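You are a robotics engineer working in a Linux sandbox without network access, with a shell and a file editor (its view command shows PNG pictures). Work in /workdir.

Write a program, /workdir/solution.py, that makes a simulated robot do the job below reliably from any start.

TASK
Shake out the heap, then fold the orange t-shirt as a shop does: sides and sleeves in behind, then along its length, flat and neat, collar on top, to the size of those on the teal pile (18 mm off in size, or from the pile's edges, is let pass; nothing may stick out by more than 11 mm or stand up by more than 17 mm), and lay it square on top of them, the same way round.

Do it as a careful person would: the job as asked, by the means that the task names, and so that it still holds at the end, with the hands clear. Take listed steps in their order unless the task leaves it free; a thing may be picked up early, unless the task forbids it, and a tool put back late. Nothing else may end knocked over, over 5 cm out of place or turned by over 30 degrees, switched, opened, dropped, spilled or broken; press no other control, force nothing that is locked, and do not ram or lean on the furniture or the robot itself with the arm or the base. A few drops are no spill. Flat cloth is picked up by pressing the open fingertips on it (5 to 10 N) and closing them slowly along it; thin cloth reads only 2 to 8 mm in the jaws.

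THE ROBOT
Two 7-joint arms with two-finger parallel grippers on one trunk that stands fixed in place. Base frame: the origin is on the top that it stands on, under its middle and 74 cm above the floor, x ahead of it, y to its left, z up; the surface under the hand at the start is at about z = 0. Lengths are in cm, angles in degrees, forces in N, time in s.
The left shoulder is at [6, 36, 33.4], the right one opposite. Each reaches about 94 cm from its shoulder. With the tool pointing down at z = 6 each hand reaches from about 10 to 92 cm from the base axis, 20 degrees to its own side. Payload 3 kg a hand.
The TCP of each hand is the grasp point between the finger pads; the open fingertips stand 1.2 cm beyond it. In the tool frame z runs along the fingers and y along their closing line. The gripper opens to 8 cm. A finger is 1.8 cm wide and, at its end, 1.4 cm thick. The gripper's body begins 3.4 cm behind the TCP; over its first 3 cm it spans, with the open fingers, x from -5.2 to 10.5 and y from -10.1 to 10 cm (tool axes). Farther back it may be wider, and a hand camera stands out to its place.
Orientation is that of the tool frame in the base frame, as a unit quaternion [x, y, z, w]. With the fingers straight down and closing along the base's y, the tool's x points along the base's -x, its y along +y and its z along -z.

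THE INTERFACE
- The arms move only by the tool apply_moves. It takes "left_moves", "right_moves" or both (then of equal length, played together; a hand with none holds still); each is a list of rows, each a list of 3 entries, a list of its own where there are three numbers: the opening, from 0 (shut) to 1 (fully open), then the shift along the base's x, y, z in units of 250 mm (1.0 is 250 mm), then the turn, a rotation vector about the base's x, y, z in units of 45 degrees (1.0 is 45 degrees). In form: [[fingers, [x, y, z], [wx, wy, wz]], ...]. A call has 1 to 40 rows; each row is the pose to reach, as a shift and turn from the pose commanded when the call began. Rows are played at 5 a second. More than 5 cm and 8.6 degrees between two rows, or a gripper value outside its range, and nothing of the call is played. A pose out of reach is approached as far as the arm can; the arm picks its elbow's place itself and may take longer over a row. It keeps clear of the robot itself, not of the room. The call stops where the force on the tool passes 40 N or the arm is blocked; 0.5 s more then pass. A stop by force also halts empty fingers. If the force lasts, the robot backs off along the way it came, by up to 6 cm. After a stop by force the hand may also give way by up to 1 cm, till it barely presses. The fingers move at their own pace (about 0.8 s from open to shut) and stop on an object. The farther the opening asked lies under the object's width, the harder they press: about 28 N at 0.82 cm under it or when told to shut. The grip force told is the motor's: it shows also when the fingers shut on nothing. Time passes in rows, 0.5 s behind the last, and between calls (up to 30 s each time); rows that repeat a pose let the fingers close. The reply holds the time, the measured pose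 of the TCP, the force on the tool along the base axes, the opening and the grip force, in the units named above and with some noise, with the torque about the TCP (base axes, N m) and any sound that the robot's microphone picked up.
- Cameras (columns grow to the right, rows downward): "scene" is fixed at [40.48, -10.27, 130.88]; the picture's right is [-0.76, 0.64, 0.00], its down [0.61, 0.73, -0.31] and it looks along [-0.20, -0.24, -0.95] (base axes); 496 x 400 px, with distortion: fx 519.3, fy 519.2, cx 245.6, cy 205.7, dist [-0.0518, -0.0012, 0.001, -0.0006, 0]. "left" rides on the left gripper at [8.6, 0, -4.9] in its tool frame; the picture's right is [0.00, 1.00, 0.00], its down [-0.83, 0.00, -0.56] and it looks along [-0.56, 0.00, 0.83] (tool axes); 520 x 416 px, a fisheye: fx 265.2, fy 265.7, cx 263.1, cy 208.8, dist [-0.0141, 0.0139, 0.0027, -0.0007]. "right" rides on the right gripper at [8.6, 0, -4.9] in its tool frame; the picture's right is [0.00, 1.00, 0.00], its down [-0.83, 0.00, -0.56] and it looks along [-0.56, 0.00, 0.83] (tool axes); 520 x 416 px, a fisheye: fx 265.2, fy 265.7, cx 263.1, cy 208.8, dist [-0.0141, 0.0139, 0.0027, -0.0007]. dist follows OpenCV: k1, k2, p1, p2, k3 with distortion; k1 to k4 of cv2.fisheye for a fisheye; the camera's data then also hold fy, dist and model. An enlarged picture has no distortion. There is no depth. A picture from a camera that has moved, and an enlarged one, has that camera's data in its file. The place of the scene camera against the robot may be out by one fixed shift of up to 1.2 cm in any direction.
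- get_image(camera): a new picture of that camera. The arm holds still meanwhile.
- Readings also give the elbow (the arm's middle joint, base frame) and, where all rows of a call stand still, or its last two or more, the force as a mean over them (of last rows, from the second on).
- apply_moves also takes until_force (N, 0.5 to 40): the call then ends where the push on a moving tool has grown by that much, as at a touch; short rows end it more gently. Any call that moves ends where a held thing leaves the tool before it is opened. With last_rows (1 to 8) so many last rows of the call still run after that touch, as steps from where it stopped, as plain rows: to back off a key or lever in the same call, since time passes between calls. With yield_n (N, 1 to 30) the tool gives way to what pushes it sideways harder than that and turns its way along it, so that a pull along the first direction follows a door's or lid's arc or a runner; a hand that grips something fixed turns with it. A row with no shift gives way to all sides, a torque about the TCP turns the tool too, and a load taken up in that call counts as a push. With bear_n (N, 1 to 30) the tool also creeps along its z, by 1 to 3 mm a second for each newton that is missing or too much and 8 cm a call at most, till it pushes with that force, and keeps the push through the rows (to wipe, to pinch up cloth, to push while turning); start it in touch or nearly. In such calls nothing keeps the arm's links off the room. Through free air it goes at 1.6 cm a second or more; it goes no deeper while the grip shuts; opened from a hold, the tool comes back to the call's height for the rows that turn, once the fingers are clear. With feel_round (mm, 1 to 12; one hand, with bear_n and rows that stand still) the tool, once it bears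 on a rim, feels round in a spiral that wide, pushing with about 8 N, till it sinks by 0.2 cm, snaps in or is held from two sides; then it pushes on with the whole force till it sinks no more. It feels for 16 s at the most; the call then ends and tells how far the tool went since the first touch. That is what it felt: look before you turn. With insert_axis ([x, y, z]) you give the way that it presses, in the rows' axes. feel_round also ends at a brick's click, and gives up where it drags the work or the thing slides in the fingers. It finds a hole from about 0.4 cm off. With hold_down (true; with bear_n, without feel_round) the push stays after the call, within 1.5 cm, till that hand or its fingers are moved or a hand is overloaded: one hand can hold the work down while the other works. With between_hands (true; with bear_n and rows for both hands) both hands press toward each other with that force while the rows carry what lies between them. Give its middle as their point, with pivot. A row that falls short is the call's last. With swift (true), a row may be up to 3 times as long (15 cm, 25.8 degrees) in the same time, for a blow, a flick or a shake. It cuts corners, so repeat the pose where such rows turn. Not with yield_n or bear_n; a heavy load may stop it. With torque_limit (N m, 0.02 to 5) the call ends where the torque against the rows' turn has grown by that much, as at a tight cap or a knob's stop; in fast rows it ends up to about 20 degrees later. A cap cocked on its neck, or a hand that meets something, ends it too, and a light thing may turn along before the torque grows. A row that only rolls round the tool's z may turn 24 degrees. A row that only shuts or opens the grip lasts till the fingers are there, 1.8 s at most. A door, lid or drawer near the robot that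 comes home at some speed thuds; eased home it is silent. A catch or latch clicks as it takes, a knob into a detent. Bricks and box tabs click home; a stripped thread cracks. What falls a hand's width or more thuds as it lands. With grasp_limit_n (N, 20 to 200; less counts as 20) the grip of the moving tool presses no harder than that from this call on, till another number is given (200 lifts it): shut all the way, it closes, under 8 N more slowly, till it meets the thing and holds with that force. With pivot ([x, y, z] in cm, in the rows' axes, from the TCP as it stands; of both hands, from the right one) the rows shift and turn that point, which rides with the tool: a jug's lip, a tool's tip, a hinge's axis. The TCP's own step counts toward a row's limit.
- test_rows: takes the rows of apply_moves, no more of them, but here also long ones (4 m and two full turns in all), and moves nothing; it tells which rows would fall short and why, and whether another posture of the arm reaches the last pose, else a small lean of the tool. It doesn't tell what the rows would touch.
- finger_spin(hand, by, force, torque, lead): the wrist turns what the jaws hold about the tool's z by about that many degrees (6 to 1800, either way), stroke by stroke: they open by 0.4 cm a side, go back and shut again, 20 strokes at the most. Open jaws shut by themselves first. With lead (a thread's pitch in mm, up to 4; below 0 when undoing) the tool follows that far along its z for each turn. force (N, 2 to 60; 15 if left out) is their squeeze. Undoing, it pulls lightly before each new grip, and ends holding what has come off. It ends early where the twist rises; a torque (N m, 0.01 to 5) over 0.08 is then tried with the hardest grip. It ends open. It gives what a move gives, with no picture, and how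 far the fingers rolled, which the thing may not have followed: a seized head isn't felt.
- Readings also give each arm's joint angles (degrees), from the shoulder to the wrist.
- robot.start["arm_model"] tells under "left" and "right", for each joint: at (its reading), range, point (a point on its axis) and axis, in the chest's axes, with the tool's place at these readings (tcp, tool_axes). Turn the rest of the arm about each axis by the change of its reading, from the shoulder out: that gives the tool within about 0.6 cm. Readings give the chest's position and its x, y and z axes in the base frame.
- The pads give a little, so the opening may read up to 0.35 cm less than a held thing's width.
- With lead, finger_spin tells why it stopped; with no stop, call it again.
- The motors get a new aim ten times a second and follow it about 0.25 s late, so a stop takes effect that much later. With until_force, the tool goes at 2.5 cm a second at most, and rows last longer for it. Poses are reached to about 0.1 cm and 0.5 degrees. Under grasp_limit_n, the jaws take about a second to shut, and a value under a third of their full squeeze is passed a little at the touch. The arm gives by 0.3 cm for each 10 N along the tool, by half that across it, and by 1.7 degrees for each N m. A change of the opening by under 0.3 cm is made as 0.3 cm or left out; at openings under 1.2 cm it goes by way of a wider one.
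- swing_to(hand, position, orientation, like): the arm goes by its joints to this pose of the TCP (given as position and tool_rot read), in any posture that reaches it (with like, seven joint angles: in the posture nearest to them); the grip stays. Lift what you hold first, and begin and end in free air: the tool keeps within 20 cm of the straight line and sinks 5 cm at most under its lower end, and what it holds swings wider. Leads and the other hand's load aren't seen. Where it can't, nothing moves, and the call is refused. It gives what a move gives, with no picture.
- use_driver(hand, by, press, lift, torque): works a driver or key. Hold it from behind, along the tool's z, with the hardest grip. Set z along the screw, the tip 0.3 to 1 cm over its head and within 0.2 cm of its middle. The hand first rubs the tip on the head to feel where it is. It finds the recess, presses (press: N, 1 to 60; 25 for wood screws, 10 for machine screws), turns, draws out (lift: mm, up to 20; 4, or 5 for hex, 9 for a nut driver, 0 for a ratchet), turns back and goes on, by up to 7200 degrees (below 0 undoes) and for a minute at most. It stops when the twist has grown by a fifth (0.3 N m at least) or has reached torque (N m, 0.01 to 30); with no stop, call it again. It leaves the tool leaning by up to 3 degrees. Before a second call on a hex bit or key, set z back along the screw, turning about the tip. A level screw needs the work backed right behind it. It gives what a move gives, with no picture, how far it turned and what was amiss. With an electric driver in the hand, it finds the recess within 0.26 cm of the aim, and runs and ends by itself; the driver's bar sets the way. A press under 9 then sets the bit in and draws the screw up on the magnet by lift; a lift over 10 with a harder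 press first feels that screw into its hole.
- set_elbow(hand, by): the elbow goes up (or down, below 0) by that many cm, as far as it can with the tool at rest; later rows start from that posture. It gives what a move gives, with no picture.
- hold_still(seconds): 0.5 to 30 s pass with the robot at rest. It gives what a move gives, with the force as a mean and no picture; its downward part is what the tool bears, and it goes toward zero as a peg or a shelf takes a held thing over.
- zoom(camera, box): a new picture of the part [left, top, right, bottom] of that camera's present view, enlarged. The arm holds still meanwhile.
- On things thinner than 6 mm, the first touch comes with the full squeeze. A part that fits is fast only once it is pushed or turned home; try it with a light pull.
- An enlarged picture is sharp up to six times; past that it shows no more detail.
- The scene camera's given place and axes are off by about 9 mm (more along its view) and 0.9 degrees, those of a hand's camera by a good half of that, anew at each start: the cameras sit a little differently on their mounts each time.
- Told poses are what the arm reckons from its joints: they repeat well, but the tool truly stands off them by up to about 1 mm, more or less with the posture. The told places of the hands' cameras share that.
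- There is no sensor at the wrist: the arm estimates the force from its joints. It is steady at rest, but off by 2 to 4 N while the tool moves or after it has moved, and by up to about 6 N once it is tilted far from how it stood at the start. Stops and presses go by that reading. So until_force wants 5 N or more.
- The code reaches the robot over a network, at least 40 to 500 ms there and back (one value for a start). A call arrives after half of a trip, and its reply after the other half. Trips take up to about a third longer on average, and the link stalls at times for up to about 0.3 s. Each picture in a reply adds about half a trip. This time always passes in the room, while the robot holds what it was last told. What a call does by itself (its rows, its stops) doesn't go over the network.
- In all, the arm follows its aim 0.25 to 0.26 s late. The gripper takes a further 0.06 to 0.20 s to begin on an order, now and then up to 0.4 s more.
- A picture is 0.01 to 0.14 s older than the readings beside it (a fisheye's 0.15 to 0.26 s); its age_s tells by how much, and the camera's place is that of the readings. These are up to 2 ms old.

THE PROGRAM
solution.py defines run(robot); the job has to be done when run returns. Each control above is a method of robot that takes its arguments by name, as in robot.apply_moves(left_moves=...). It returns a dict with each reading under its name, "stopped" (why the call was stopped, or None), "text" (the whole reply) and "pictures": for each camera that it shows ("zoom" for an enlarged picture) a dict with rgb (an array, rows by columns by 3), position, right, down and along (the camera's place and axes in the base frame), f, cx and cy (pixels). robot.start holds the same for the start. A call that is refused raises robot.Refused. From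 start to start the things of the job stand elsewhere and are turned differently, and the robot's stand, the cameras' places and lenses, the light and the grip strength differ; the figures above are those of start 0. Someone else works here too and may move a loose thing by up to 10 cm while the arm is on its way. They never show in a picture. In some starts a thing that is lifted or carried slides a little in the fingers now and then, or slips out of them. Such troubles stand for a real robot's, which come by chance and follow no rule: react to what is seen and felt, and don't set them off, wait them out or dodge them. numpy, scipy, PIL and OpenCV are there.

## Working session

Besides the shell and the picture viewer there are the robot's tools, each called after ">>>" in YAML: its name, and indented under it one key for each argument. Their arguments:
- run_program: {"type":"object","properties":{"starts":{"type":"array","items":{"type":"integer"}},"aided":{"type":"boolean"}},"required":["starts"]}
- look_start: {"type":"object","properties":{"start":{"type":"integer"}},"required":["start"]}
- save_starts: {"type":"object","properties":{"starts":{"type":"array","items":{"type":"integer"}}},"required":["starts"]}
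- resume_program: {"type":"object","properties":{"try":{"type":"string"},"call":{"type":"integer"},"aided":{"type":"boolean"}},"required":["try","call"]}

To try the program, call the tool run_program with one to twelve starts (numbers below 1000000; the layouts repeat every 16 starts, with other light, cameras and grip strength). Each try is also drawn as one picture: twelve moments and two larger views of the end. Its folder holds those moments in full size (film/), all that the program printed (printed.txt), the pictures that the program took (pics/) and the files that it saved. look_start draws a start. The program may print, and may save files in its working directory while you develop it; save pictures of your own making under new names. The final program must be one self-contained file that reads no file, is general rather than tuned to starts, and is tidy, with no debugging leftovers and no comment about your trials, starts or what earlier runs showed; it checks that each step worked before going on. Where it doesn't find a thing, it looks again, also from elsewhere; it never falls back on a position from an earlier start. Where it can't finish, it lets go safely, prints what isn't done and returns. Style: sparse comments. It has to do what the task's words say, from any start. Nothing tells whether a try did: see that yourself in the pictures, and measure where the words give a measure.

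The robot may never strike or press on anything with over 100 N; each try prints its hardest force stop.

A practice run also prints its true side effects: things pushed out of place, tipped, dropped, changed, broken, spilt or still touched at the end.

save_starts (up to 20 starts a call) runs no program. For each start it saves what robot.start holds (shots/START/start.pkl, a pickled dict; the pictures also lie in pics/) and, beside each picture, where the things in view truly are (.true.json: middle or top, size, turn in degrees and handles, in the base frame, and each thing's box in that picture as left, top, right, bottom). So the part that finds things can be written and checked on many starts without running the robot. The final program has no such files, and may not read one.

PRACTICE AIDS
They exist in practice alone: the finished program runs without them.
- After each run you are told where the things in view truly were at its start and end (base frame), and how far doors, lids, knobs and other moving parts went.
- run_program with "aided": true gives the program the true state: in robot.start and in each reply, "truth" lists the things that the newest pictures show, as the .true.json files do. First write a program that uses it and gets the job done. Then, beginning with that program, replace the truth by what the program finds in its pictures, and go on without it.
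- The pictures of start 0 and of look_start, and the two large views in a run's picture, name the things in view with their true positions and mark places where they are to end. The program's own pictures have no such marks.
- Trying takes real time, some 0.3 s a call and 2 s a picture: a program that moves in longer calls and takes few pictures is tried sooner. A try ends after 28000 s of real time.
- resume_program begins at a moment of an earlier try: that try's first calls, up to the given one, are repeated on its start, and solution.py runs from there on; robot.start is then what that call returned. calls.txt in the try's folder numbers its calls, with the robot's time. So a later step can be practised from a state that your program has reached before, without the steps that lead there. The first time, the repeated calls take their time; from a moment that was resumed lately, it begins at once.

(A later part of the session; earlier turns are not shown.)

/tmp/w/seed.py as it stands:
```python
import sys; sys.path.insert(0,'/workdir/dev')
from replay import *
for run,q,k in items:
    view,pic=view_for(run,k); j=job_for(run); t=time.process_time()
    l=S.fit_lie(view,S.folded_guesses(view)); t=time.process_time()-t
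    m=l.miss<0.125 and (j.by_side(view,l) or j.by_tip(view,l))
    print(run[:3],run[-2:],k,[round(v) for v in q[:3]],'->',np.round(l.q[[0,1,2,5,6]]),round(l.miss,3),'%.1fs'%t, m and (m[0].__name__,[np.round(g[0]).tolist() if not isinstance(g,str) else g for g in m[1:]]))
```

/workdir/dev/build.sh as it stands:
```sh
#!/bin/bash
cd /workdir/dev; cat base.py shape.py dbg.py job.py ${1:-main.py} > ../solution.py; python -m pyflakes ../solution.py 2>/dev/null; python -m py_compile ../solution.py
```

```bash
cd /workdir; cat dev/base.py dev/shape.py
```

```text
import numpy as np
import cv2
from scipy import ndimage, optimize, stats
from scipy.spatial.transform import Rotation as Rot

HANDS = ("left", "right")
OTHER = {"left": "right", "right": "left"}
SIDE = {"left": 1, "right": -1}
SHOULDER = {"left": np.array([6.0, 36.0, 33.4]), "right": np.array([6.0, -36.0, 33.4])}
DOWN = Rot.from_quat([0, 1, 0, 0])
TIP = 1.24
WRIST_NEAR, WRIST_FAR = 25.0, 69.5
BOX = (-6.0, 66.0, -96.0, 80.0)
RES = 0.2


def unit(v):
    v = np.asarray(v, float)
    return v / max(np.linalg.norm(v), 1e-9)


def at(xy, z):
    return np.array([xy[0], xy[1], z], float)


def heading(v):
    return np.degrees(np.arctan2(v[1], v[0]))


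def tool(yaw=0.0, lean=0.0, roll=0.0):
    """Fingers down, closing across `yaw`; lean swings them toward the camera's side, roll to the left."""
    return Rot.from_euler("ZXY", [yaw, roll, lean], degrees=True) * DOWN


def wrist_gap(hand, pos, rot):
    axis = rot.apply([0, 0, 1])
    v = SHOULDER[hand] - (pos - 20.7 * axis)
    along = np.sum(v * axis, -1)
    return np.hypot(np.sqrt(np.maximum(np.sum(v * v, -1) - along**2, 0)) - 8.8, along)


def eased(hand, pos, rot, near):
    """The least lean toward or away from the shoulder that keeps the wrist in reach."""
    gap = wrist_gap(hand, pos, rot)
    if near <= gap <= WRIST_FAR:
        return rot
    out = pos - SHOULDER[hand]
    axis = unit([out[1], -out[0], 0]) * (1 if gap > WRIST_FAR else -1)
    turns = Rot.from_rotvec(np.arange(0, 80, 0.5)[:, None] * axis, degrees=True) * rot
    gaps = wrist_gap(hand, pos, turns)
    return turns[int(np.argmin(np.maximum(0, np.maximum(gaps - WRIST_FAR, near - gaps))))]


class Arms:
    def __init__(self, robot):
        self.robot = robot
        self.last = robot.start
        self.pos, self.rot, self.aim = {}, {}, {}
        self.sync()
        self.grip = {h: min(1.0, robot.start[h + "_opening"] / 8) * (robot.start[h + "_grip_force"] < 5) for h in HANDS}

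    def sync(self, hands=HANDS):
        for h in hands:
            self.pos[h] = np.array(self.last[h + "_position"], float)
            self.rot[h] = Rot.from_quat(self.last[h + "_tool_rot"])
            t = self.rot[h] * DOWN.inv()
            yaw, roll, lean = t.as_euler("ZXY", degrees=True)
            low = -150 if h == "left" else -60
            self.aim.setdefault(h, np.array([(yaw - low + 90) % 360 + low - 90, lean, roll]))

    def play(self, paths, **kw):
        n = max(len(p) for p in paths.values())
        paths = {h: list(p) + [p[-1]] * (n - len(p)) for h, p in paths.items()}
        for i in range(0, n, 40):
            args = {}
            for h, path in paths.items():
                args[h + "_moves"] = [[float(g), ((p - self.pos[h]) / 25).tolist(),
                                       ((r * self.rot[h].inv()).as_rotvec(degrees=True) / 45).tolist()]
                                      for p, r, g in path[i:i + 40]]
            self.last = self.robot.apply_moves(**args, **kw)
            for h, path in paths.items():
                p, r, g = path[i:i + 40][-1]
                self.pos[h], self.rot[h], self.grip[h] = np.array(p, float), r, g
            if self.last["stopped"] or "out of reach" in self.last["text"]:
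                self.sync(paths)
                say(self.last, "SHORT", True)
                return False
        return True

    def plan(self, ways, step, turn, near):
        """ways: for each hand equally many (position, (yaw, lean), grip); None keeps a value."""
        state = {h: (self.pos[h], self.aim[h], self.grip[h]) for h in ways}
        off = {h: (self.rot[h] * eased(h, self.pos[h], tool(*self.aim[h]), near).inv()).as_rotvec() for h in ways}
        rows = {h: [] for h in ways}
        for k in range(len(next(iter(ways.values())))):
            legs = {}
            for h in ways:
                new = (list(ways[h][k]) + [None] * 3)[:3]
                new = [a if b is None else np.array(b, float) for a, b in zip(state[h], new)]
                new[1] = np.r_[new[1], 0][:3]
                legs[h], state[h] = (state[h], new), new

            def pose(h, t):
                (p0, a0, _), (p1, a1, g) = legs[h]
                p = p0 + (p1 - p0) * t
                return p, Rot.from_rotvec(off[h] * (1 - t) * (k == 0)) * eased(h, p, tool(*(a0 + (a1 - a0) * t)), near), float(g)

            ts = np.linspace(0, 1, 33)
            cost = np.full(32, 1e-6)
            for h in ways:
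                fine = [pose(h, t) for t in ts]
                cost = np.maximum(cost, [max(np.linalg.norm(b[0] - a[0]) / step, np.degrees((b[1] * a[1].inv()).magnitude()) / turn)
                                         for a, b in zip(fine, fine[1:])])
            total = np.r_[0, np.cumsum(cost)]
            n = int(np.ceil(total[-1]))
            for t in np.interp(np.arange(1, n + 1) / n * total[-1], total, ts):
                for h in ways:
                    rows[h].append(pose(h, t))
        return rows, {h: state[h][1] for h in ways}

    def go(self, step=4.5, turn=7.5, near=WRIST_NEAR, **ways):
        rows, aim = self.plan(ways, step, turn, near)
        self.aim.update(aim)
        return self.play(rows, **({"swift": True} if step > 5 or turn > 8.6 else {}))

    def swing(self, hand, pos, aim, like):
        """Go to a pose in free air and arrive there in a given posture."""
        try:
            self.last = self.robot.swing_to(hand=hand, position=[float(v) for v in pos], orientation=tool(*aim).as_quat().tolist(), like=like)
        except self.robot.Refused:
            log("swing refused", hand)
            return self.go(**{hand: [(pos, aim)]})
        self.aim[hand] = np.r_[aim, 0][:3].astype(float)
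        self.sync([hand])
        say(self.last, "swing", True)
        return not self.last["stopped"]

    def pinch(self, hands, force):
        paths = {h: [(self.pos[h], self.rot[h], self.grip[h] * k) for k in (1, 1, 0.5, 0)] for h in hands}
        if not self.play(paths, bear_n=force):
            self.play({h: [(self.pos[h], self.rot[h], 0)] * 2 for h in hands})
        self.sync(hands)


def project(pic, pts):
    d = np.asarray(pts, float) - pic["position"]
    x, y, z = d @ pic["right"], d @ pic["down"], d @ pic["along"]
    k = pic.get("dist")
    if pic.get("model") == "fisheye":
        r = np.hypot(x, y) + 1e-9
        t = np.arctan2(r, z)
        s = t * (1 + k[0] * t**2 + k[1] * t**4 + k[2] * t**6 + k[3] * t**8) / r
        u, v, bad = x * s, y * s, t > 1.05
    else:
        bad = z < 1e-3
        z = np.where(bad, 1, z)
        u, v = x / z, y / z
    return np.where(bad[..., None], -1e4, np.stack([pic["f"] * u + pic["cx"], pic.get("fy", pic["f"]) * v + pic["cy"]], -1))


def plane(box, res, z=0.0):
    X, Y = np.meshgrid(np.arange(box[0], box[1], res), np.arange(box[2], box[3], res), indexing="ij")
    return np.stack([X, Y, np.full_like(X, z)], -1)


def sample(pic, image, pts):
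    uv = project(pic, pts).astype(np.float32)
    return cv2.remap(image, uv[..., 0], uv[..., 1], cv2.INTER_LINEAR)


def ortho(pic, box, res, z=0.0):
    return sample(pic, pic["rgb"], plane(box, res, z))


def hues(pic):
    log = np.log(cv2.GaussianBlur(pic["rgb"].astype(np.float32), (0, 0), 0.8) + 3)
    return np.dstack([log[..., 0] - log[..., 1], log[..., 1] - log[..., 2], log[..., 0]])


def wood_hue(pic):
    h = sample(pic, hues(pic), plane((-5, 50, -85, 70), 0.5)).reshape(-1, 3)
    h = h[(h[:, 2] > 3.5) & (h[:, 1] > 0.12) & (h[:, 0] > -0.1)]
    h = h[h[:, 0] < np.percentile(h[:, 0], 25) + 0.1]
    return np.median(h[:, :2], 0)


def orange(pic, wood):
    h = hues(pic)
    return np.where((h[..., 1] > wood[1] - 0.08) & (h[..., 2] > 2.3), h[..., 0] - wood[0], 0).astype(np.float32)


def biggest(mask):
    lab, n = ndimage.label(mask)
    return lab == 1 + np.argmax(np.bincount(lab.ravel())[1:]) if n else mask


def pad_marks(pic, points):
    """Where the upper inner corners of the two finger pads show, near where they are expected."""
    red = np.log(pic["rgb"][..., 0] + 8.0)
    rise_v, rise_u = [ndimage.gaussian_filter(red, 1.2, order=o) for o in ((1, 0), (0, 1))]
    top, inner = -ndimage.uniform_filter1d(rise_v, 15, 1), ndimage.uniform_filter1d(rise_u, 13, 0)
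    marks = []
    for s, (u, v) in zip((-1, 1), np.round(project(pic, points)).astype(int)):
        V, U = np.mgrid[v - 36:v + 37, u - 36:u + 37]
        edges = np.array([top[V, U + 15 * s], -s * inner[V + 22, U]])
        score = np.sum(np.minimum(edges, 0.12) + 0.2 * edges, 0) - 0.05 * red[V + 14, U + 13 * s]
        marks.append([U.flat[score.argmax()], V.flat[score.argmax()]])
    return np.array(marks, float)


def mount_error(pic, pos, rot, opening):
    """How far the hand's camera sits from its given place, in the tool's axes; None if the pads were not made out."""
    corners = pos + rot.apply([[0.57, s * (opening / 2 - 0.1), 1.19] for s in (-1, 1)])
    marks = pad_marks(pic, corners)
    fit = optimize.least_squares(lambda d: (project(pic, corners - rot.apply(d)) - marks).ravel(), np.zeros(3))
    if np.abs(fit.fun).max() < 2.5 and np.linalg.norm(fit.x) < 3.6:
        return fit.x


# ---------------------------------------------------------------- the shirt's cut
# u runs across the shirt from its middle, v down it from the line of the neck points.
HALF_CUT = np.array([[0, 1.3], [3, 1.0], [5.65, 0], [6.8, 1.0], [16, 4.5], [27.3, 11.5], [21.5, 21], [17.4, 19.6], [16.6, 47.4], [0, 47.4]])
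CUT = np.vstack([HALF_CUT, HALF_CUT[-2:0:-1] * [-1, 1]])
LENGTH = 47.4
NECK, HEM = HALF_CUT[2], HALF_CUT[8]
SHOULDER_GRIP, CUFF_GRIP, HEM_GRIP = np.array([[11.5, 4.1], [25.5, 12.2], [16, 46.8]])


def cut_distance():
    grid = np.zeros((1400, 1400), np.uint8)
    cv2.fillPoly(grid, [np.round((CUT[:, ::-1] + [45, 70]) * 10).astype(np.int32)], 1)
    return ((ndimage.distance_transform_edt(1 - grid) - ndimage.distance_transform_edt(grid)) / 10).astype(np.float32)


CUT_DISTANCE = cut_distance()


def across(v):
    return np.array([-v[1], v[0]])


def toward(angle):
    return np.array([np.cos(np.radians(angle)), np.sin(np.radians(angle))])


class Lie:
    """The cut laid on the table, perhaps with one straight fold; the part with the neck stays in place."""

    def __init__(self, q):
        self.q = np.array(q, float)
        self.down = toward(q[2])
        self.side = across(self.down)
        self.axes = np.array([self.side * q[3], self.down * q[3] + self.side * q[4]])
        self.origin = self.q[:2] - np.array([0, LENGTH / 2]) @ self.axes
        self.fold = (toward(q[5]), q[6] + toward(q[5]) @ self.q[:2]) if len(q) > 5 else None
        self.miss = 1.0

    def depth(self, xy):
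        return xy @ self.fold[0] - self.fold[1] if self.fold else np.full(np.shape(xy)[:-1], 99.0)

    def mirror(self, xy):
        return xy - 2 * self.depth(xy)[..., None] * self.fold[0]

    def unfolded(self, uv):
        return self.origin + np.asarray(uv, float) @ self.axes

    def place(self, uv):
        xy = self.unfolded(uv)
        return np.where(self.depth(xy)[..., None] < 0, self.mirror(xy), xy) if self.fold else xy

    def cut(self, xy):
        return (np.asarray(xy, float) - self.origin) @ np.linalg.inv(self.axes)

    def layer(self, xy):
        return ndimage.map_coordinates(CUT_DISTANCE, ((self.cut(xy).reshape(-1, 2) + [70, 45]) * 10).T, order=1, mode="nearest")

    def bare(self, uv):
        """How far this point of the cut lies from the part on the other side of the fold."""
        return self.layer(self.mirror(self.unfolded(uv)))[0]

    def outside(self, xy):
        if not self.fold:
            return self.layer(xy)
        return np.maximum(np.minimum(self.layer(xy), self.layer(self.mirror(xy))), -self.depth(xy))


def folded_guesses(view):
    """Rough lies, turned every way, that have their fold on one of the outline's long edges."""
    pts = view.xy[view.shirt]
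    mid = pts.mean(0)
    inner = plane((-28, 28, 0, LENGTH), 2.0)[..., :2].reshape(-1, 2)
    inner = inner[Lie([LENGTH / 2, 0, 0, 1, 0]).layer(inner[:, ::-1]) < 0]
    hull = cv2.approxPolyDP(cv2.convexHull(pts.astype(np.float32)), 1.5, True)[:, 0]
    for a, b in sorted(zip(hull, np.roll(hull, -1, 0)), key=lambda e: -np.linalg.norm(e[0] - e[1]))[:3]:
        t = unit(b - a)
        n = across(t) * np.sign(across(t) @ (mid - a))
        for angle in range(0, 360, 12):
            for gap in range(-6, 22, 4):
                q = np.array([*(a + n * gap), angle, 1, 0, heading(n), -gap])
                q[:2] += t * ((mid - Lie(q).place(inner).mean(0)) @ t)
                if Lie(q).depth(Lie(q).origin) > -3:
                    yield q


def fit_lie(view, guesses, within=True):
    """The lie whose outline best matches the shirt's; `miss` is the share of area that differs."""
    near = ndimage.distance_transform_edt(~view.shirt) * RES < 14
    known = (view.shirt | view.table) & near & within

    def cells(k):
        keep = known[::k, ::k]
        return view.xy[::k, ::k][keep], view.shirt[::k, ::k][keep].astype(float), (k * RES) ** 2

    def errors(q, grid, soft):
        xy, seen, area = grid
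        e = (np.clip(0.5 - Lie(q).outside(xy) / soft, 0, 1) - seen) * np.sqrt(area)
        return np.r_[e, (q[3] - 1) * 120, q[4] * 60]

    def refine(q, grid, soft):
        scale = np.array([1, 1, 3, 0.03, 0.03, 3, 1])[:len(q)]
        r = optimize.least_squares(lambda d: errors(q + (d - 1) * scale, grid, soft), np.ones(len(q)), diff_step=0.03, max_nfev=25)
        return r.cost, q + (r.x - 1) * scale

    coarse, fine = cells(10), cells(3)
    guesses = sorted(np.array(list(guesses), float), key=lambda q: np.sum(errors(q, coarse, 4) ** 2))
    rough = sorted((refine(q, coarse, 4) for q in guesses[:NGUESS]), key=lambda r: r[0])
    unlike = {round(q[2] / 30): q for cost, q in rough[::-1] if cost < 2 * rough[0][0]}
    lie = Lie(min((refine(q, fine, 1.2) for q in unlike.values()), key=lambda r: r[0])[1])
    lie.miss = np.mean((lie.outside(fine[0]) < 0) != (fine[1] > 0)) / np.mean(fine[1])
    return lie


NGUESS = 20
class View:
    """Pictures laid onto a level plane and sorted into shirt, pile, table and unknown."""

    def __init__(self, shots, z=0.4):
        P = plane(BOX, RES, z)
        self.xy = P[..., :2]
        best = np.full(P.shape[:2], np.inf)
        hue = np.zeros(P.shape, np.float32)
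        for pic, wood in shots:
            h = sample(pic, hues(pic), P)
            far = np.linalg.norm(P - pic["position"], axis=2) ** 2 / pic["position"][2] / pic["f"]
            h[..., :2] -= wood
            use = (sample(pic, np.ones(pic["rgb"].shape[:2], np.float32), P) > 0.999) & (h[..., 2] > 2.3)
            far = np.where((h[..., 1] < -0.13) & (h[..., 0] > -0.3), far * 100, far)
            use &= far < best
            hue[use], best[use] = h[use], far[use]
        seen = np.isfinite(best)
        warm = seen & (hue[..., 1] > -0.1)
        self.shirt = ndimage.binary_fill_holes(biggest(ndimage.binary_opening(warm & (hue[..., 0] > 0.15), iterations=2)))
        self.table = warm & (np.abs(hue[..., 0]) < 0.15) & ~self.shirt
        self.pile = ndimage.binary_fill_holes(biggest(ndimage.binary_opening(seen & (hue[..., 0] < -0.3), iterations=2)))

    def area(self):
        return self.shirt.sum() * RES**2


def neckline(pic, neck, down, z):
    """How well the deep seam of a front collar shows below about this middle of the neck, from 0 to 1; only one half of it is looked at."""
    res = 0.08
    U, V = np.mgrid[-9.4:3.4:res, -1.2:11:res]
    u = np.linspace(-6.2, 0, 90)
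    best = 0
    for turn in range(-12, 13, 4):
        d = toward(heading(down) + turn)
        xy = neck + U[..., None] * across(d) + V[..., None] * d
        grey = ndimage.gaussian_filter(np.log(sample(pic, pic["rgb"], np.dstack([xy, np.full_like(U, z)])).sum(2) + 10.0), 1.6)
        for bend in (0.75, 0.87, 1, 1.12):
            arc = np.round(np.c_[u + 6.2, 5.7 - 6.1 * bend * np.abs(u / 6.8) ** 2.2] / res).astype(int)
            parts = []
            for part in np.split(arc, 6):
                mean = np.mean([grey[i:i + 80, j:j + 80] for i, j in part], 0)
                step = np.round(across(unit(part[-1] - part[0])) * 6).astype(int)
                beside = np.minimum(np.roll(mean, step, (0, 1)), np.roll(mean, -step, (0, 1)))
                parts.append(ndimage.maximum_filter(beside - mean, 3)[8:-8, 8:-8])
            best = max(best, np.minimum(np.array(parts) / 0.06, 1).mean(0).max())
    return best


def relief(a, b, centre, z):
    """Places about a centre and their heights, from two pictures taken side by side."""
    res = 0.06
    P = plane((centre[0] - 17, centre[0] + 17, centre[1] - 17, centre[1] + 17), res, z)

    def texture(pic):
        g = np.log(sample(pic, pic["rgb"], P).sum(2, dtype=np.float32) + 10)
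        g = cv2.GaussianBlur(g, (0, 0), 0.7) - cv2.GaussianBlur(g, (0, 0), 6)
        return np.clip(128 + 45 * g / (np.sqrt(cv2.GaussianBlur(g * g, (0, 0), 8)) + 0.004), 0, 255).astype(np.uint8)

    matcher = cv2.DISOpticalFlow_create(cv2.DISOPTICAL_FLOW_PRESET_MEDIUM)
    matcher.setFinestScale(0)
    matcher.setPatchSize(12)
    base = (b["position"] - a["position"])[:2]
    shift = -res * matcher.calc(texture(a), texture(b), None)[..., ::-1] @ unit(base)
    heights = z + (a["position"][2] - z) * shift / (np.linalg.norm(base) + shift)
    return P[::4, ::4, :2], ndimage.median_filter(heights[::4, ::4], 7)


def rim(pts, centre, along):
    """How far an outline lies from a centre, mostly and at most, on its four sides: ahead, left, behind, right."""
    sides = []
    for d in (along, across(along), -along, -across(along)):
        out, run = (pts - centre) @ d, (pts - centre) @ across(d)
        far = [out[np.abs(run - b) < 0.5].max() for b in np.linspace(*np.percentile(run, [8, 92]), 30)]
        sides.append((np.percentile(far, 70), out.max()))
    return np.array(sides).T + RES / 2
```

```bash
cd /workdir; cat dev/dbg.py dev/main.py dev/mkdry.sh dev/dry.py dev/dry_head.py dev/smoke.py dev/fake.py dev/strip.py; sed -i 's/j.missed=\[\]/j.tried=[]/' dev/replay.py; python /tmp/w/seed.py
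```

```text
import pickle, time
T0 = time.time()
LOG = open("log.txt", "w")
def log(*a):
    print(*[np.round(x, 1).tolist() if isinstance(x, np.ndarray) else round(float(x), 2) if isinstance(x, (float, np.floating)) else x for x in a], file=LOG, flush=True)
def say(r, tag="", loud=False):
    extra = [l for l in r["text"].split("\n") if not l.startswith(("left_", "right_", "time_s", "chest", "left joints", "right joints"))]
    log(tag, "real %.0f sim %.1f" % (time.time() - T0, r["time_s"]), "L", np.array(r["left_position"]), r["left_opening"], np.array(r["left_force"]), "R", np.array(r["right_position"]), r["right_opening"], np.array(r["right_force"]), (r["stopped"] or "")[:70])
    if tag == "SHORT": log("    text", " | ".join(l for l in extra if "reach" in l or "stop" in l)[:400])
    if loud: log("    joints", r["left_joint angles"], r["right_joint angles"])
def truth(r, show=True):
    for t in r.get("truth", []) if not isinstance(r.get("truth"), dict) else r["truth"].get("things", []):
        if "orange" in t["name"]:
            c = np.array(t["own_corners"] + [t["neck"]])
            if show: log("   truth", c, "open", t["lies_open"], "top", t["top_z"])
            return t
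PILE_AT = [(32.2,-9.6),(32.4,-6.4),(28.8,-6.2),(33.7,-15.7),(31.5,-8.3),(32,-5.3),(32.5,-4.5),(33.7,-8.3),(29.1,-6.9),(27.8,-6.1),(29.6,-9.3),(30.3,-5.4),(31,-14.9),(32.9,-14.5),(35.1,-14.7),(32.2,-14.9)]
def layout(robot):
    T = robot.start.get("truth", [])
    T = T.get("things", []) if isinstance(T, dict) else T
    c = max([t["centre"] for t in T if "teal" in t["name"]] or [[0, 0, 0]], key=lambda c: c[2])
    return int(np.argmin(np.linalg.norm(np.array(PILE_AT) - c[:2], axis=1)))


def run(robot):
    job = Job(robot)
    try:
        undone = job.work()
    except (Setback, robot.Refused) as why:
        job.put_down()
        undone = [str(why)]
    except Exception:  #D
        import traceback  #D
        log(traceback.format_exc())  #D
        undone = ["CRASH"]  #D
    log("RESULT", undone, job.arms.last["time_s"])
    print("Not done: " + "; ".join(undone) if undone else "The shirt lies folded on the pile.")
cd /workdir/dev; (cat dry_head.py; sed 's/^    job = Job(robot)$/    job = Job(robot); pretend(job)/' main.py) > dry.py; ./build.sh dry.py
sed -i 's/((3.9, 0.5), /((3.9, -1), /; s/"left_opening"\] > 0.2:/"left_opening"] > -1:/' ../solution.py


def pretend(job):
    global View
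    xy = plane(BOX, RES)[..., :2]
    def lie(q): return Lie(q).outside(xy.reshape(-1, 2)).reshape(xy.shape[:2]) < 0
    def rect(x0, x1, y0, y1): return (xy[..., 0] > x0) & (xy[..., 0] < x1) & (xy[..., 1] > y0) & (xy[..., 1] < y1)
    L = Lie([25, 33, 130, 1, 0]); a, b = L.unfolded([[27.3, 11.5], [-16.6, 47.4]]); n = across(unit(b - a)); n *= np.sign(n @ (L.origin - a))
    def stage(k):
        y = getattr(job, "pile_left", 0) + 4.5; yh = max(y + 18, 28)
        return dict(survey=lambda: rect(28, 40, -75, -65), spread=lambda: rect(33, 43, 18, 33), diag=lambda: lie([25, 33, 130, 1, 0, heading(n), (a - L.q[:2]) @ n]), lay_open=lambda: lie([31.5, 36, 88, 1, 0]),
                    flip=lambda: lie([27.6, 36.5, 83, 1, 0, -7, -10.2]), fold_outer=lambda: lie([27.6, 36.5, 83, 1, 0, -7, -10.2]) & (Lie([27.6, 36.5, 83, 1, 0, -7, -10.2]).depth(xy) < 20.5),
                    fold_length=lambda: rect(27.5, 48.5, yh - 20, yh + 4), stack=lambda: np.all(np.abs((xy - job.centre) @ np.c_[job.along, across(job.along)]) < [12, 10.7], -1))[k]()
    cur = ["survey"]
    def wrap(name):
        f = getattr(job, name)
        def g(*a, **k):
            cur[0] = name; r = f(*a, **k)
            if name == "spread": cur[0] = "diag"
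            return r
        g.__name__ = name
        setattr(job, name, g)
    for k in ("spread", "lay_open", "flip", "fold_outer", "fold_length", "stack"): wrap(k)
    Real = View
    class View(Real):
        def __init__(v, shots, z=0.4):
            Real.__init__(v, shots, z)
            top = (xy[..., 0] < 52.3) & (xy[..., 1] < 71) & (xy[..., 1] > -88)
            v.shirt = stage(cur[0]) & top; v.table = top & ~v.shirt & ~v.pile
    job.hem_half = lambda down: (np.array([37.3, max(job.pile_left + 22.5, 28) + 0.0]), down)
    job.lower_edges = {"left": (np.array([47.5, 20]), toward(90)), "right": (np.array([28., 20]), toward(90))}
    job.side_edge = lambda h, p, d: p
    f = job.inspect
    count = [0]
    def inspect():
        flaws, xy, h = f(); count[0] += 1
        return [], xy, 7 + (count[0] < 2) * np.linalg.norm(xy - job.centre, axis=1) / 10
    job.inspect = inspect
    job.hang_length = lambda w: 53; job.face_up = lambda l: True
    job.holds = lambda h: job.arms.grip[h] == 0
    def pinch(hands, force): job.arms.play({h: [(job.arms.pos[h], job.arms.rot[h], 0)] for h in hands})
    job.arms.pinch = pinch
    t = job.tighten
    job.tighten = lambda most: t(most * 0.45)


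def run(robot):
    job = Job(robot); pretend(job)
    try:
        undone = job.work()
    except (Setback, robot.Refused) as why:
        job.put_down()
        undone = [str(why)]
    except Exception:  #D
        import traceback  #D
        log(traceback.format_exc())  #D
        undone = ["CRASH"]  #D
    log("RESULT", undone, job.arms.last["time_s"])
    print("Not done: " + "; ".join(undone) if undone else "The shirt lies folded on the pile.")


def pretend(job):
    global View
    xy = plane(BOX, RES)[..., :2]
    def lie(q): return Lie(q).outside(xy.reshape(-1, 2)).reshape(xy.shape[:2]) < 0
    def rect(x0, x1, y0, y1): return (xy[..., 0] > x0) & (xy[..., 0] < x1) & (xy[..., 1] > y0) & (xy[..., 1] < y1)
    L = Lie([25, 33, 130, 1, 0]); a, b = L.unfolded([[27.3, 11.5], [-16.6, 47.4]]); n = across(unit(b - a)); n *= np.sign(n @ (L.origin - a))
    def stage(k):
        y = getattr(job, "pile_left", 0) + 4.5; yh = max(y + 18, 28)
        return dict(survey=lambda: rect(28, 40, -75, -65), spread=lambda: rect(33, 43, 18, 33), diag=lambda: lie([25, 33, 130, 1, 0, heading(n), (a - L.q[:2]) @ n]), lay_open=lambda: lie([31.5, 36, 88, 1, 0]),
                    flip=lambda: lie([27.6, 36.5, 83, 1, 0, -7, -10.2]), fold_outer=lambda: lie([27.6, 36.5, 83, 1, 0, -7, -10.2]) & (Lie([27.6, 36.5, 83, 1, 0, -7, -10.2]).depth(xy) < 20.5),
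                    fold_length=lambda: rect(27.5, 48.5, yh - 20, yh + 4), stack=lambda: np.all(np.abs((xy - job.centre) @ np.c_[job.along, across(job.along)]) < [12, 10.7], -1))[k]()
    cur = ["survey"]
    def wrap(name):
        f = getattr(job, name)
        def g(*a, **k):
            cur[0] = name; r = f(*a, **k)
            if name == "spread": cur[0] = "diag"
            return r
        g.__name__ = name
        setattr(job, name, g)
    for k in ("spread", "lay_open", "flip", "fold_outer", "fold_length", "stack"): wrap(k)
    Real = View
    class View(Real):
        def __init__(v, shots, z=0.4):
            Real.__init__(v, shots, z)
            top = (xy[..., 0] < 52.3) & (xy[..., 1] < 71) & (xy[..., 1] > -88)
            v.shirt = stage(cur[0]) & top; v.table = top & ~v.shirt & ~v.pile
    job.hem_half = lambda down: (np.array([37.3, max(job.pile_left + 22.5, 28) + 0.0]), down)
    job.lower_edges = {"left": (np.array([47.5, 20]), toward(90)), "right": (np.array([28., 20]), toward(90))}
    job.side_edge = lambda h, p, d: p
    f = job.inspect
    count = [0]
    def inspect():
        flaws, xy, h = f(); count[0] += 1
        return [], xy, 7 + (count[0] < 2) * np.linalg.norm(xy - job.centre, axis=1) / 10
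    job.inspect = inspect
    job.hang_length = lambda w: 53; job.face_up = lambda l: True
    job.holds = lambda h: job.arms.grip[h] == 0
    def pinch(hands, force): job.arms.play({h: [(job.arms.pos[h], job.arms.rot[h], 0)] for h in hands})
    job.arms.pinch = pinch
    t = job.tighten
    job.tighten = lambda most: t(most * 0.45)
import sys,os; sys.path.insert(0,'/workdir/dev'); os.makedirs('/tmp/w',exist_ok=True); os.chdir('/tmp/w')
import fake, numpy as np, viz
D='/workdir/runs/043_start32/pics/'
for k in map(int,sys.argv[1:] or [0]):
    ns={}; exec(open('/workdir/solution.py').read(),ns)
    ns['mount_error']=lambda *a: np.zeros(3)
    ns['layout']=lambda r:k; ns['LOG']=open('log.txt','w')
    r=fake.Fake(0); r.set_elbow=lambda **k: r.r
    def pic(camera):
        p=viz.loadpic(D+'134_left.png'); p['position']=p['position']+[0,(r.r['left_position'][1]%1)*0.01+1e-3*r.r['time_s'],0]
        return dict(r.r,pictures={camera:p})
    def zoom(camera,box):
        p=viz.loadpic(D+'135_zoom.png'); p['position']=p['position']+[0,1e-4*r.r['time_s'],0]
        return {'pictures':{'zoom':p}}
    r.get_image=pic; r.zoom=zoom
    ns['run'](r); print(k,'time',round(r.r['time_s']))
"""Dry run of solution.py against a stub that only checks row limits and reach."""
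import sys, pickle, runpy, numpy as np, os
from scipy.spatial.transform import Rotation as Rot
class Fake:
    class Refused(Exception): pass
    def __init__(s, n=0):
        s.start = pickle.load(open(f'/workdir/shots/{n}/start.pkl','rb')); s.r = dict(s.start); s.t=0
    def apply_moves(s, **kw):
        r = dict(s.r); k = 3 if kw.get('swift') else 1
        for h in ('left','right'):
            rows = kw.get(h+'_moves')
            if not rows: continue
            assert len(rows) <= 40
            p=np.zeros(3); q=Rot.identity()
            for g,d,w in rows:
                d=np.array(d)*25; w=Rot.from_rotvec(np.array(w)*45,degrees=True)
                assert 0<=g<=1 and np.linalg.norm(d-p)<=5*k and np.degrees((w*q.inv()).magnitude())<=8.6*k, (h,np.linalg.norm(d-p),np.degrees((w*q.inv()).magnitude()))
                p,q=d,w
            r[h+'_position']=(np.array(r[h+'_position'])+p).tolist(); r[h+'_tool_rot']=(q*Rot.from_quat(r[h+'_tool_rot'])).as_quat().tolist(); r[h+'_opening']=max(g*8,0.4)
            n=len(rows)
        r['time_s']+=n*0.2+0.8; s.r=r
        return r
    def get_image(s, camera): return s.r
    def hold_still(s, seconds): return s.r
    def zoom(s, camera, box): return {'pictures':{'zoom':s.r['pictures']['left']}}
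    def swing_to(s, hand, position, orientation, like):
        s.r=dict(s.r); s.r[hand+'_position']=position; s.r[hand+'_tool_rot']=orientation; return s.r
"""strip.py NCOLS RUNS...: the strip's stereo pair, picture and heights."""
import sys; sys.path.insert(0,'/workdir/dev')
from end import *
ims=[]; res=0.08
for g in sys.argv[3:]:
  for run in sorted(glob.glob('/workdir/runs/'+g),key=lambda d:(d.split('_')[0],int(d.split('start')[1]))):
    L=open(run+'/log.txt').read().split('\n'); S=[l for l in L if l.startswith('strip')]
    if not S: continue
    m=[l for l in L if l.startswith('mount left [')]; d=np.array(nums(m[-1]))/10 if m else np.zeros(3)
    PP=[p for p in pairs(run) if centre_of(p[1],2)[1]>28]
    if not PP: continue
    n,a,b=PP[-1]; a,b=fix(a,d),fix(b,d); v=nums(S[-1]); c=(np.array(v[4:6])+v[6:8])/2
    al=np.array([np.cos(np.radians(v[3])),np.sin(np.radians(v[3]))]); ax=np.array([al[1],-al[0]])
    A,B=np.meshgrid(np.arange(-13,13,res),np.arange(-26.5,26.5,res),indexing='ij'); P=np.dstack([c+A[...,None]*ax+B[...,None]*al,np.full_like(A,0.9)])
    h=relief(a,b,P,(ax,al),res); im=sample(a,a['rgb'],P); im=np.ascontiguousarray(np.clip(im*(135/np.median(im[...,0])),0,255).astype(np.uint8)[...,::-1])
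    for u in(-10.5,10.5): im[int((13+u)/res),::3]=(0,255,0)
    col=cv2.applyColorMap(np.clip(h/4*255,0,255).astype(np.uint8),cv2.COLORMAP_TURBO)
    hs=cv2.medianBlur(h.astype(np.float32),5)[50:-50,40:-40]
    t='%s w %.1f %.1f h50 %.1f max %.1f'%(run.split('/')[-1],v[0],v[1],np.median(hs),np.percentile(hs,99.8)); print(t)
    out=np.vstack([im,col]); w=int(sys.argv[2]); out=cv2.resize(out,(w,out.shape[0]*w//out.shape[1]),interpolation=cv2.INTER_AREA)
    cv2.putText(out,t,(3,12),0,0.42,(255,255,255),1); ims.append(out)
cv2.imwrite('/workdir/pics/a.png',tile(ims,int(sys.argv[1])))
051 55 50 [9, 31, 190] -> [ 22.  31. 135.  -2.  -6.] 0.073 1.7s ('lay_open', [[44.0, 25.0], [18.0, 57.0]])
051 55 75 [39, 31, 339] -> [ 40.  31. 339. -93. -15.] 0.117 3.4s ('spread', ['right', [21.0, 13.0]])
051 56 168 [20, 11, 132] -> [ 19.  11. 132.  -8.  -2.] 0.224 3.0s False
051 56 197 [22, 35, 136] -> [ 21.  35. 136.  -1.  -5.] 0.04 1.8s ('lay_open', [[44.0, 30.0], [21.0, 58.0]])
051 56 231 [16, 37, 127] -> [ 16.  37. 126.  -4.  -0.] 0.07 2.7s ('spread', ['right', [25.0, 14.0]])
051 56 251 [39, 39, 115] -> [  39.   39.  114. -117.   -1.] 0.173 1.9s False
051 56 283 [11, 34, 118] -> [21. 34. 58. -2. -5.] 0.051 1.2s ('spread', ['right', [36.0, 13.0]])
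051 58 220 [17, 39, 97] -> [18. 38. 97. -1. -2.] 0.086 1.4s ('spread', ['right', [44.0, 31.0]])
051 58 242 [38, 28, 104] -> [  40.   28.  104. -119.   -8.] 0.15 2.4s False
051 58 272 [17, 35, 124] -> [ 18.  35. 125.  -4.  -1.] 0.083 2.5s ('lay_open', [[39.0, 25.0], [22.0, 57.0]])
051 58 303 [21, 32, 125] -> [ 22.  32. 125.  -3.  -5.] 0.069 1.7s ('lay_open', [[43.0, 22.0], [22.0, 55.0]])
051 58 327 [42, 19, 90] -> [ 43.  19.  91. -84.  -2.] 0.059 3.8s None
051 58 360 [19, 38, 52] -> [20. 38. 53. -6. -4.] 0.053 2.5s ('lay_open', [[18.0, 15.0], [45.0, 46.0]])
051 60 234 [14, 36, 113] -> [ 15.  36. 114.  -7.   3.] 0.049 1.4s ('lay_open', [[18.0, 13.0], [46.0, 43.0]])
051 60 253 [15, 35, 267] -> [ 15.  34. 268.  -2.   0.] 0.386 3.2s False
051 60 284 [12, 31, 120] -> [ 14.  31. 121.  -3.   3.] 0.043 1.4s ('lay_open', [[18.0, 8.0], [44.0, 39.0]])
051 60 302 [16, 38, 267] -> [ 17.  38. 266.  -4.  -0.] 0.312 4.2s False
051 60 332 [13, 30, 116] -> [21. 29. 53. -6. -3.] 0.075 2.6s ('lay_open', [[18.0, 8.0], [45.0, 36.0]])
051 60 350 [17, 32, 264] -> [ 18.  32. 266.  -4.  -0.] 0.366 3.4s False
051 60 382 [12, 37, 111] -> [21. 36. 55. -7. -4.] 0.044 3.0s ('lay_open', [[20.0, 14.0], [45.0, 45.0]])
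051 61 86 [13, 33, 119] -> [ 13.  32. 120.  -5.   3.] 0.09 4.4s ('lay_open', [[16.0, 10.0], [44.0, 38.0]])
051 61 105 [13, 31, 205] -> [ 14.  30. 206.  10.   7.] 0.131 3.5s False
051 61 138 [11, 32, 113] -> [20. 32. 58. -4. -4.] 0.031 2.7s ('lay_open', [[20.0, 9.0], [44.0, 42.0]])
051 64 160 [34, 40, 262] -> [  34.   40.  263. -183.   -2.] 0.105 2.5s ('spread', ['left', [23.0, 19.0]])
051 64 193 [15, 37, 94] -> [16. 37. 94. -6.  1.] 0.139 3.3s False
051 64 224 [13, 35, 234] -> [ 18.  34. 100.  -6.  -1.] 0.113 3.0s ('lay_open', [[18.0, 11.0], [39.0, 48.0]])
051 64 296 [25, 34, 134] -> [ 41.  26. 351. 115.  -9.] 0.167 2.7s False
051 64 328 [24, 38, 131] -> [ 24.  38. 131.  -8.  -8.] 0.044 1.0s ('lay_open', [[45.0, 31.0], [21.0, 66.0]])
051 73 171 [14, 35, 261] -> [ 14.  35. 261.  -3.   2.] 0.079 1.9s ('spread', ['left', [36.0, 15.0]])
051 73 207 [15, 40, 227] -> [ 15.  40. 226.  -4.   0.] 0.128 2.9s False
051 73 238 [13, 32, 132] -> [ 13.  32. 137.   0.   0.] 0.262 2.9s False
051 73 271 [24, 34, 219] -> [ 24.  34. 219.  -4.  -8.] 0.04 1.1s ('spread', ['right', [49.0, 22.0]])
045 43 47 [35, 34, 0] -> [ 35.  34.   1.  84. -16.] 0.101 3.6s None
045 43 84 [14, 38, 93] -> [15. 39. 92.  2. -0.] 0.222 2.5s False
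045 51 212 [40, 32, 72] -> [  40.   32.   77. -131.    3.] 0.337 3.7s False
045 51 242 [14, 30, 113] -> [20. 29. 55. -7. -3.] 0.09 1.8s ('lay_open', [[18.0, 8.0], [43.0, 38.0]])
045 51 258 [34, 35, 106] -> [  33.   35.  290. -160.    0.] 0.352 2.6s False
036 t1 41 [15, 34, 82] -> [14. 34. 82. -8.  0.] 0.34 2.9s False
036 t1 80 [24, 35, 142] -> [ 24.  35. 142.   0.  -7.] 0.051 1.2s ('lay_open', [[46.0, 32.0], [19.0, 57.0]])
036 t1 111 [12, 32, 136] -> [ 12.  32. 136.   2.   2.] 0.073 1.6s ('spread', ['left', [19.0, 57.0]])
036 t3 50 [11, 30, 190] -> [ 22.  28. 126.  -6.  -5.] 0.094 1.5s ('lay_open', [[44.0, 19.0], [20.0, 55.0]])
036 t3 88 [20, 31, 131] -> [ 20.  31. 131.  -6.  -4.] 0.055 1.2s ('lay_open', [[41.0, 24.0], [22.0, 58.0]])
043 37 91 [29, 37, 88] -> [ 28.  36.  88.   2. -12.] 0.027 0.9s ('lay_open', [[39.0, 17.0], [44.0, 58.0]])
```

```bash
cd /workdir; bash dev/mkdry.sh; time python dev/smoke.py 0 9; tail -30 /tmp/w/log.txt | cut -c1-200; grep -n "MOVE\|setback\|REDO\|RESULT" /tmp/w/log.txt
```

```text
The shirt lies folded on the pile.
0 time 260
The shirt lies folded on the pile.
9 time 260
stroked real 4 sim 182.0 L [42.2, 32.2, 7.0] 1.6 [0.0, 0.0, 0.0] R [31.5, 30.9, 7.0] 1.6 [0.0, 0.0, 0.0] 
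    joints [30.2, 18.8, 4.9, 99.6, -1.8, 61.6, 35.6] [6.2, -56.6, -23.6, 163.3, -20.5, 72.2, -0.7]
swing real 4 sim 186.8 L [42.0, 2.5, 46.0] 4.0 [0.0, 0.0, 0.0] R [36.0, -28.0, 30.0] 4.0 [0.0, 0.0, 0.0] 
    joints [30.2, 18.8, 4.9, 99.6, -1.8, 61.6, 35.6] [6.2, -56.6, -23.6, 163.3, -20.5, 72.2, -0.7]
pile [32.5, -9.3] [20.8, 23.5] 71.56 [3.4, 10.0]
bundle 21.1 21.1 23.81 90.05 [38.0, 8.0] usual [0.1, 10.5, 23.9, 10.5] most [0.1, 10.5, 23.9, 10.5]
overhang left 1.04 4.94
down real 5 sim 195.2 L [46.5, 24.5, 1.8] 4.94 [0.0, 0.0, 0.0] R [34.0, -4.0, 28.0] 4.0 [0.0, 0.0, 0.0] 
edge real 5 sim 197.4 L [44.9, 24.5, 1.9] 0.4 [0.0, 0.0, 0.0] R [34.0, -4.0, 28.0] 4.0 [0.0, 0.0, 0.0] 
up real 5 sim 198.6 L [44.9, 24.5, 3.9] 0.4 [0.0, 0.0, 0.0] R [34.0, -4.0, 28.0] 4.0 [0.0, 0.0, 0.0] 
overhang right 0.56 4.46
down real 5 sim 204.6 L [44.6, 24.5, 5.2] 0.4 [0.0, 0.0, 0.0] R [29.2, 24.5, 1.8] 4.46 [0.0, 0.0, 0.0] 
edge real 5 sim 206.8 L [44.6, 24.5, 5.2] 0.4 [0.0, 0.0, 0.0] R [30.6, 24.5, 1.9] 0.4 [0.0, 0.0, 0.0] 
up real 5 sim 208.0 L [44.6, 24.5, 5.2] 0.4 [0.0, 0.0, 0.0] R [30.6, 24.5, 3.9] 0.4 [0.0, 0.0, 0.0] 
over real 5 sim 214.8 L [45.5, -5.8, 26.0] 0.4 [0.0, 0.0, 0.0] R [40.9, -19.7, 26.0] 0.4 [0.0, 0.0, 0.0] 
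    joints [30.2, 18.8, 4.9, 99.6, -1.8, 61.6, 35.6] [6.2, -56.6, -23.6, 163.3, -20.5, 72.2, -0.7]
stacked real 5 sim 219.0 L [30.8, -0.9, 6.9] 0.4 [0.0, 0.0, 0.0] R [26.2, -14.7, 6.9] 0.4 [0.0, 0.0, 0.0] 
    joints [30.2, 18.8, 4.9, 99.6, -1.8, 61.6, 35.6] [6.2, -56.6, -23.6, 163.3, -20.5, 72.2, -0.7]
posture right [6.2, -56.6, -23.6, 163.3, -20.5, 72.2, -0.7]
swing real 5 sim 226.4 L [45.0, 10.0, 38.0] 2.8 [0.0, 0.0, 0.0] R [40.0, -56.0, 38.0] 2.8 [0.0, 0.0, 0.0] 
    joints [30.2, 18.8, 4.9, 99.6, -1.8, 61.6, 35.6] [6.2, -56.6, -23.6, 163.3, -20.5, 72.2, -0.7]
posture left [30.2, 18.8, 4.9, 99.6, -1.8, 61.6, 35.6]
swing real 5 sim 226.4 L [45.0, 10.0, 38.0] 2.8 [0.0, 0.0, 0.0] R [40.0, -56.0, 38.0] 2.8 [0.0, 0.0, 0.0] 
    joints [30.2, 18.8, 4.9, 99.6, -1.8, 61.6, 35.6] [6.2, -56.6, -23.6, 163.3, -20.5, 72.2, -0.7]
END usual [12.1, 10.8, 12.1, 10.8] most [12.1, 10.8, 12.1, 10.8] h50 29.32 max 137.57 neck 1.0 teal 402.64 t 231.6
pat [[20.8, -12.9], [20.0, -15.3], [36.1, -20.6], [40.0, -21.8], [40.7, -19.4], [41.6, -17.0], [44.3, -8.6], [45.2, -6.2], [46.0, -3.8], [42.1, -2.6], [26.0, 2.9], [25.1, 0.5]]
patted real 6 sim 250.6 L [25.1, 0.5, 10.5] 2.56 [0.0, 0.0, 0.0] R [40.0, -56.0, 38.0] 2.8 [0.0, 0.0, 0.0] 
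    joints [30.2, 18.8, 4.9, 99.6, -1.8, 61.6, 35.6] [6.2, -56.6, -23.6, 163.3, -20.5, 72.2, -0.7]
END usual [12.1, 10.8, 12.1, 10.8] most [12.1, 10.8, 12.1, 10.8] h50 71.72 max 145.58 neck 1.0 teal 402.36 t 260.2
RESULT [] 260.2
5:MOVE spread 7.6
25:MOVE lay_open 70.0
40:MOVE flip 100.6
111:RESULT [] 260.2
real	0m13.576s
user	0m16.665s
sys	0m0.404s
```

>>> run_program:
  starts: [12,13,9,7]
  aided: true

```text
start 12: the program ran to its end; ended at 311 s after 136 calls; force stops 0; side effects: none; picture: runs/052_start12/film.png
truly, at the start (base frame, cm): orange t-shirt middle [26.2, -45.4, 3.6], its own corners (two of the hem, then the upper outer ends) [[26.6, -38.1, 0.3], [28.3, -46.6, 2.0], [16.1, -47.0, 0.1], [33.9, -40.0, 0.1]], the middle of its top edge [21.4, -54.7, 0.3], 17% lying open; folded teal t-shirt middle [31.0, -14.9, 3.1], turned 82.0 degrees; folded teal t-shirt middle [30.1, -14.5, 1.0], turned 79.0 degrees
truly, at the end (base frame, cm): orange t-shirt middle [26.2, -45.4, 3.6], its own corners (two of the hem, then the upper outer ends) [[26.6, -38.1, 0.3], [28.3, -46.6, 2.0], [16.1, -47.0, 0.1], [33.9, -40.0, 0.1]], the middle of its top edge [21.4, -54.7, 0.3], 17% lying open; folded teal t-shirt middle [31.0, -14.9, 3.1], turned 82.0 degrees; folded teal t-shirt middle [30.0, -14.4, 1.0], turned 79.0 degrees
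The shirt lies folded on the pile.

start 13: the program ran to its end; ended at 295 s after 136 calls; force stops 0; side effects: none; picture: runs/052_start13/film.png
truly, at the start (base frame, cm): orange t-shirt middle [26.2, -45.4, 3.6], its own corners (two of the hem, then the upper outer ends) [[26.6, -38.1, 0.3], [28.3, -46.6, 2.0], [16.1, -47.0, 0.1], [33.9, -40.0, 0.1]], the middle of its top edge [21.4, -54.7, 0.3], 17% lying open; folded teal t-shirt middle [32.9, -14.5, 3.1], turned 70.0 degrees; folded teal t-shirt middle [31.9, -14.7, 1.0], turned 67.0 degrees
truly, at the end (base frame, cm): orange t-shirt middle [26.2, -45.4, 3.6], its own corners (two of the hem, then the upper outer ends) [[26.6, -38.1, 0.3], [28.3, -46.6, 2.0], [16.1, -47.0, 0.1], [33.9, -40.0, 0.1]], the middle of its top edge [21.4, -54.7, 0.3], 17% lying open; folded teal t-shirt middle [32.9, -14.4, 3.1], turned 70.0 degrees; folded teal t-shirt middle [31.9, -14.6, 1.0], turned 67.0 degrees
The shirt lies folded on the pile.

start 9: the program ran to its end; ended at 314 s after 137 calls; force stops 0; side effects: none; picture: runs/052_start9/film.png
truly, at the start (base frame, cm): orange t-shirt middle [26.2, -45.4, 3.6], its own corners (two of the hem, then the upper outer ends) [[26.6, -38.1, 0.3], [28.3, -46.6, 2.0], [16.1, -47.0, 0.1], [33.9, -40.0, 0.1]], the middle of its top edge [21.4, -54.7, 0.3], 17% lying open; folded teal t-shirt middle [27.8, -6.1, 3.1], turned 111.0 degrees; folded teal t-shirt middle [27.0, -7.2, 1.0], turned 108.0 degrees
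truly, at the end (base frame, cm): orange t-shirt middle [26.2, -45.4, 3.6], its own corners (two of the hem, then the upper outer ends) [[26.6, -38.1, 0.3], [28.3, -46.6, 2.0], [16.1, -47.0, 0.1], [33.9, -40.0, 0.1]], the middle of its top edge [21.4, -54.7, 0.3], 17% lying open; folded teal t-shirt middle [28.1, -5.6, 3.1], turned 112.0 degrees; folded teal t-shirt middle [27.2, -6.7, 1.0], turned 109.0 degrees
The shirt lies folded on the pile.

start 7: the program ran to its end; ended at 291 s after 137 calls; force stops 0; side effects: none; picture: runs/052_start7/film.png
truly, at the start (base frame, cm): orange t-shirt middle [26.2, -45.4, 3.6], its own corners (two of the hem, then the upper outer ends) [[26.6, -38.1, 0.3], [28.3, -46.6, 2.0], [16.1, -47.0, 0.1], [33.9, -40.0, 0.1]], the middle of its top edge [21.4, -54.7, 0.3], 17% lying open; folded teal t-shirt middle [33.7, -8.3, 3.1], turned 92.0 degrees; folded teal t-shirt middle [32.8, -8.8, 1.0], turned 90.0 degrees
truly, at the end (base frame, cm): orange t-shirt middle [26.2, -45.4, 3.6], its own corners (two of the hem, then the upper outer ends) [[26.6, -38.1, 0.3], [28.3, -46.6, 2.0], [16.1, -47.0, 0.1], [33.9, -40.0, 0.1]], the middle of its top edge [21.4, -54.7, 0.3], 17% lying open; folded teal t-shirt middle [33.6, -8.2, 3.1], turned 92.0 degrees; folded teal t-shirt middle [32.8, -8.8, 1.0], turned 90.0 degrees
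The shirt lies folded on the pile.
```

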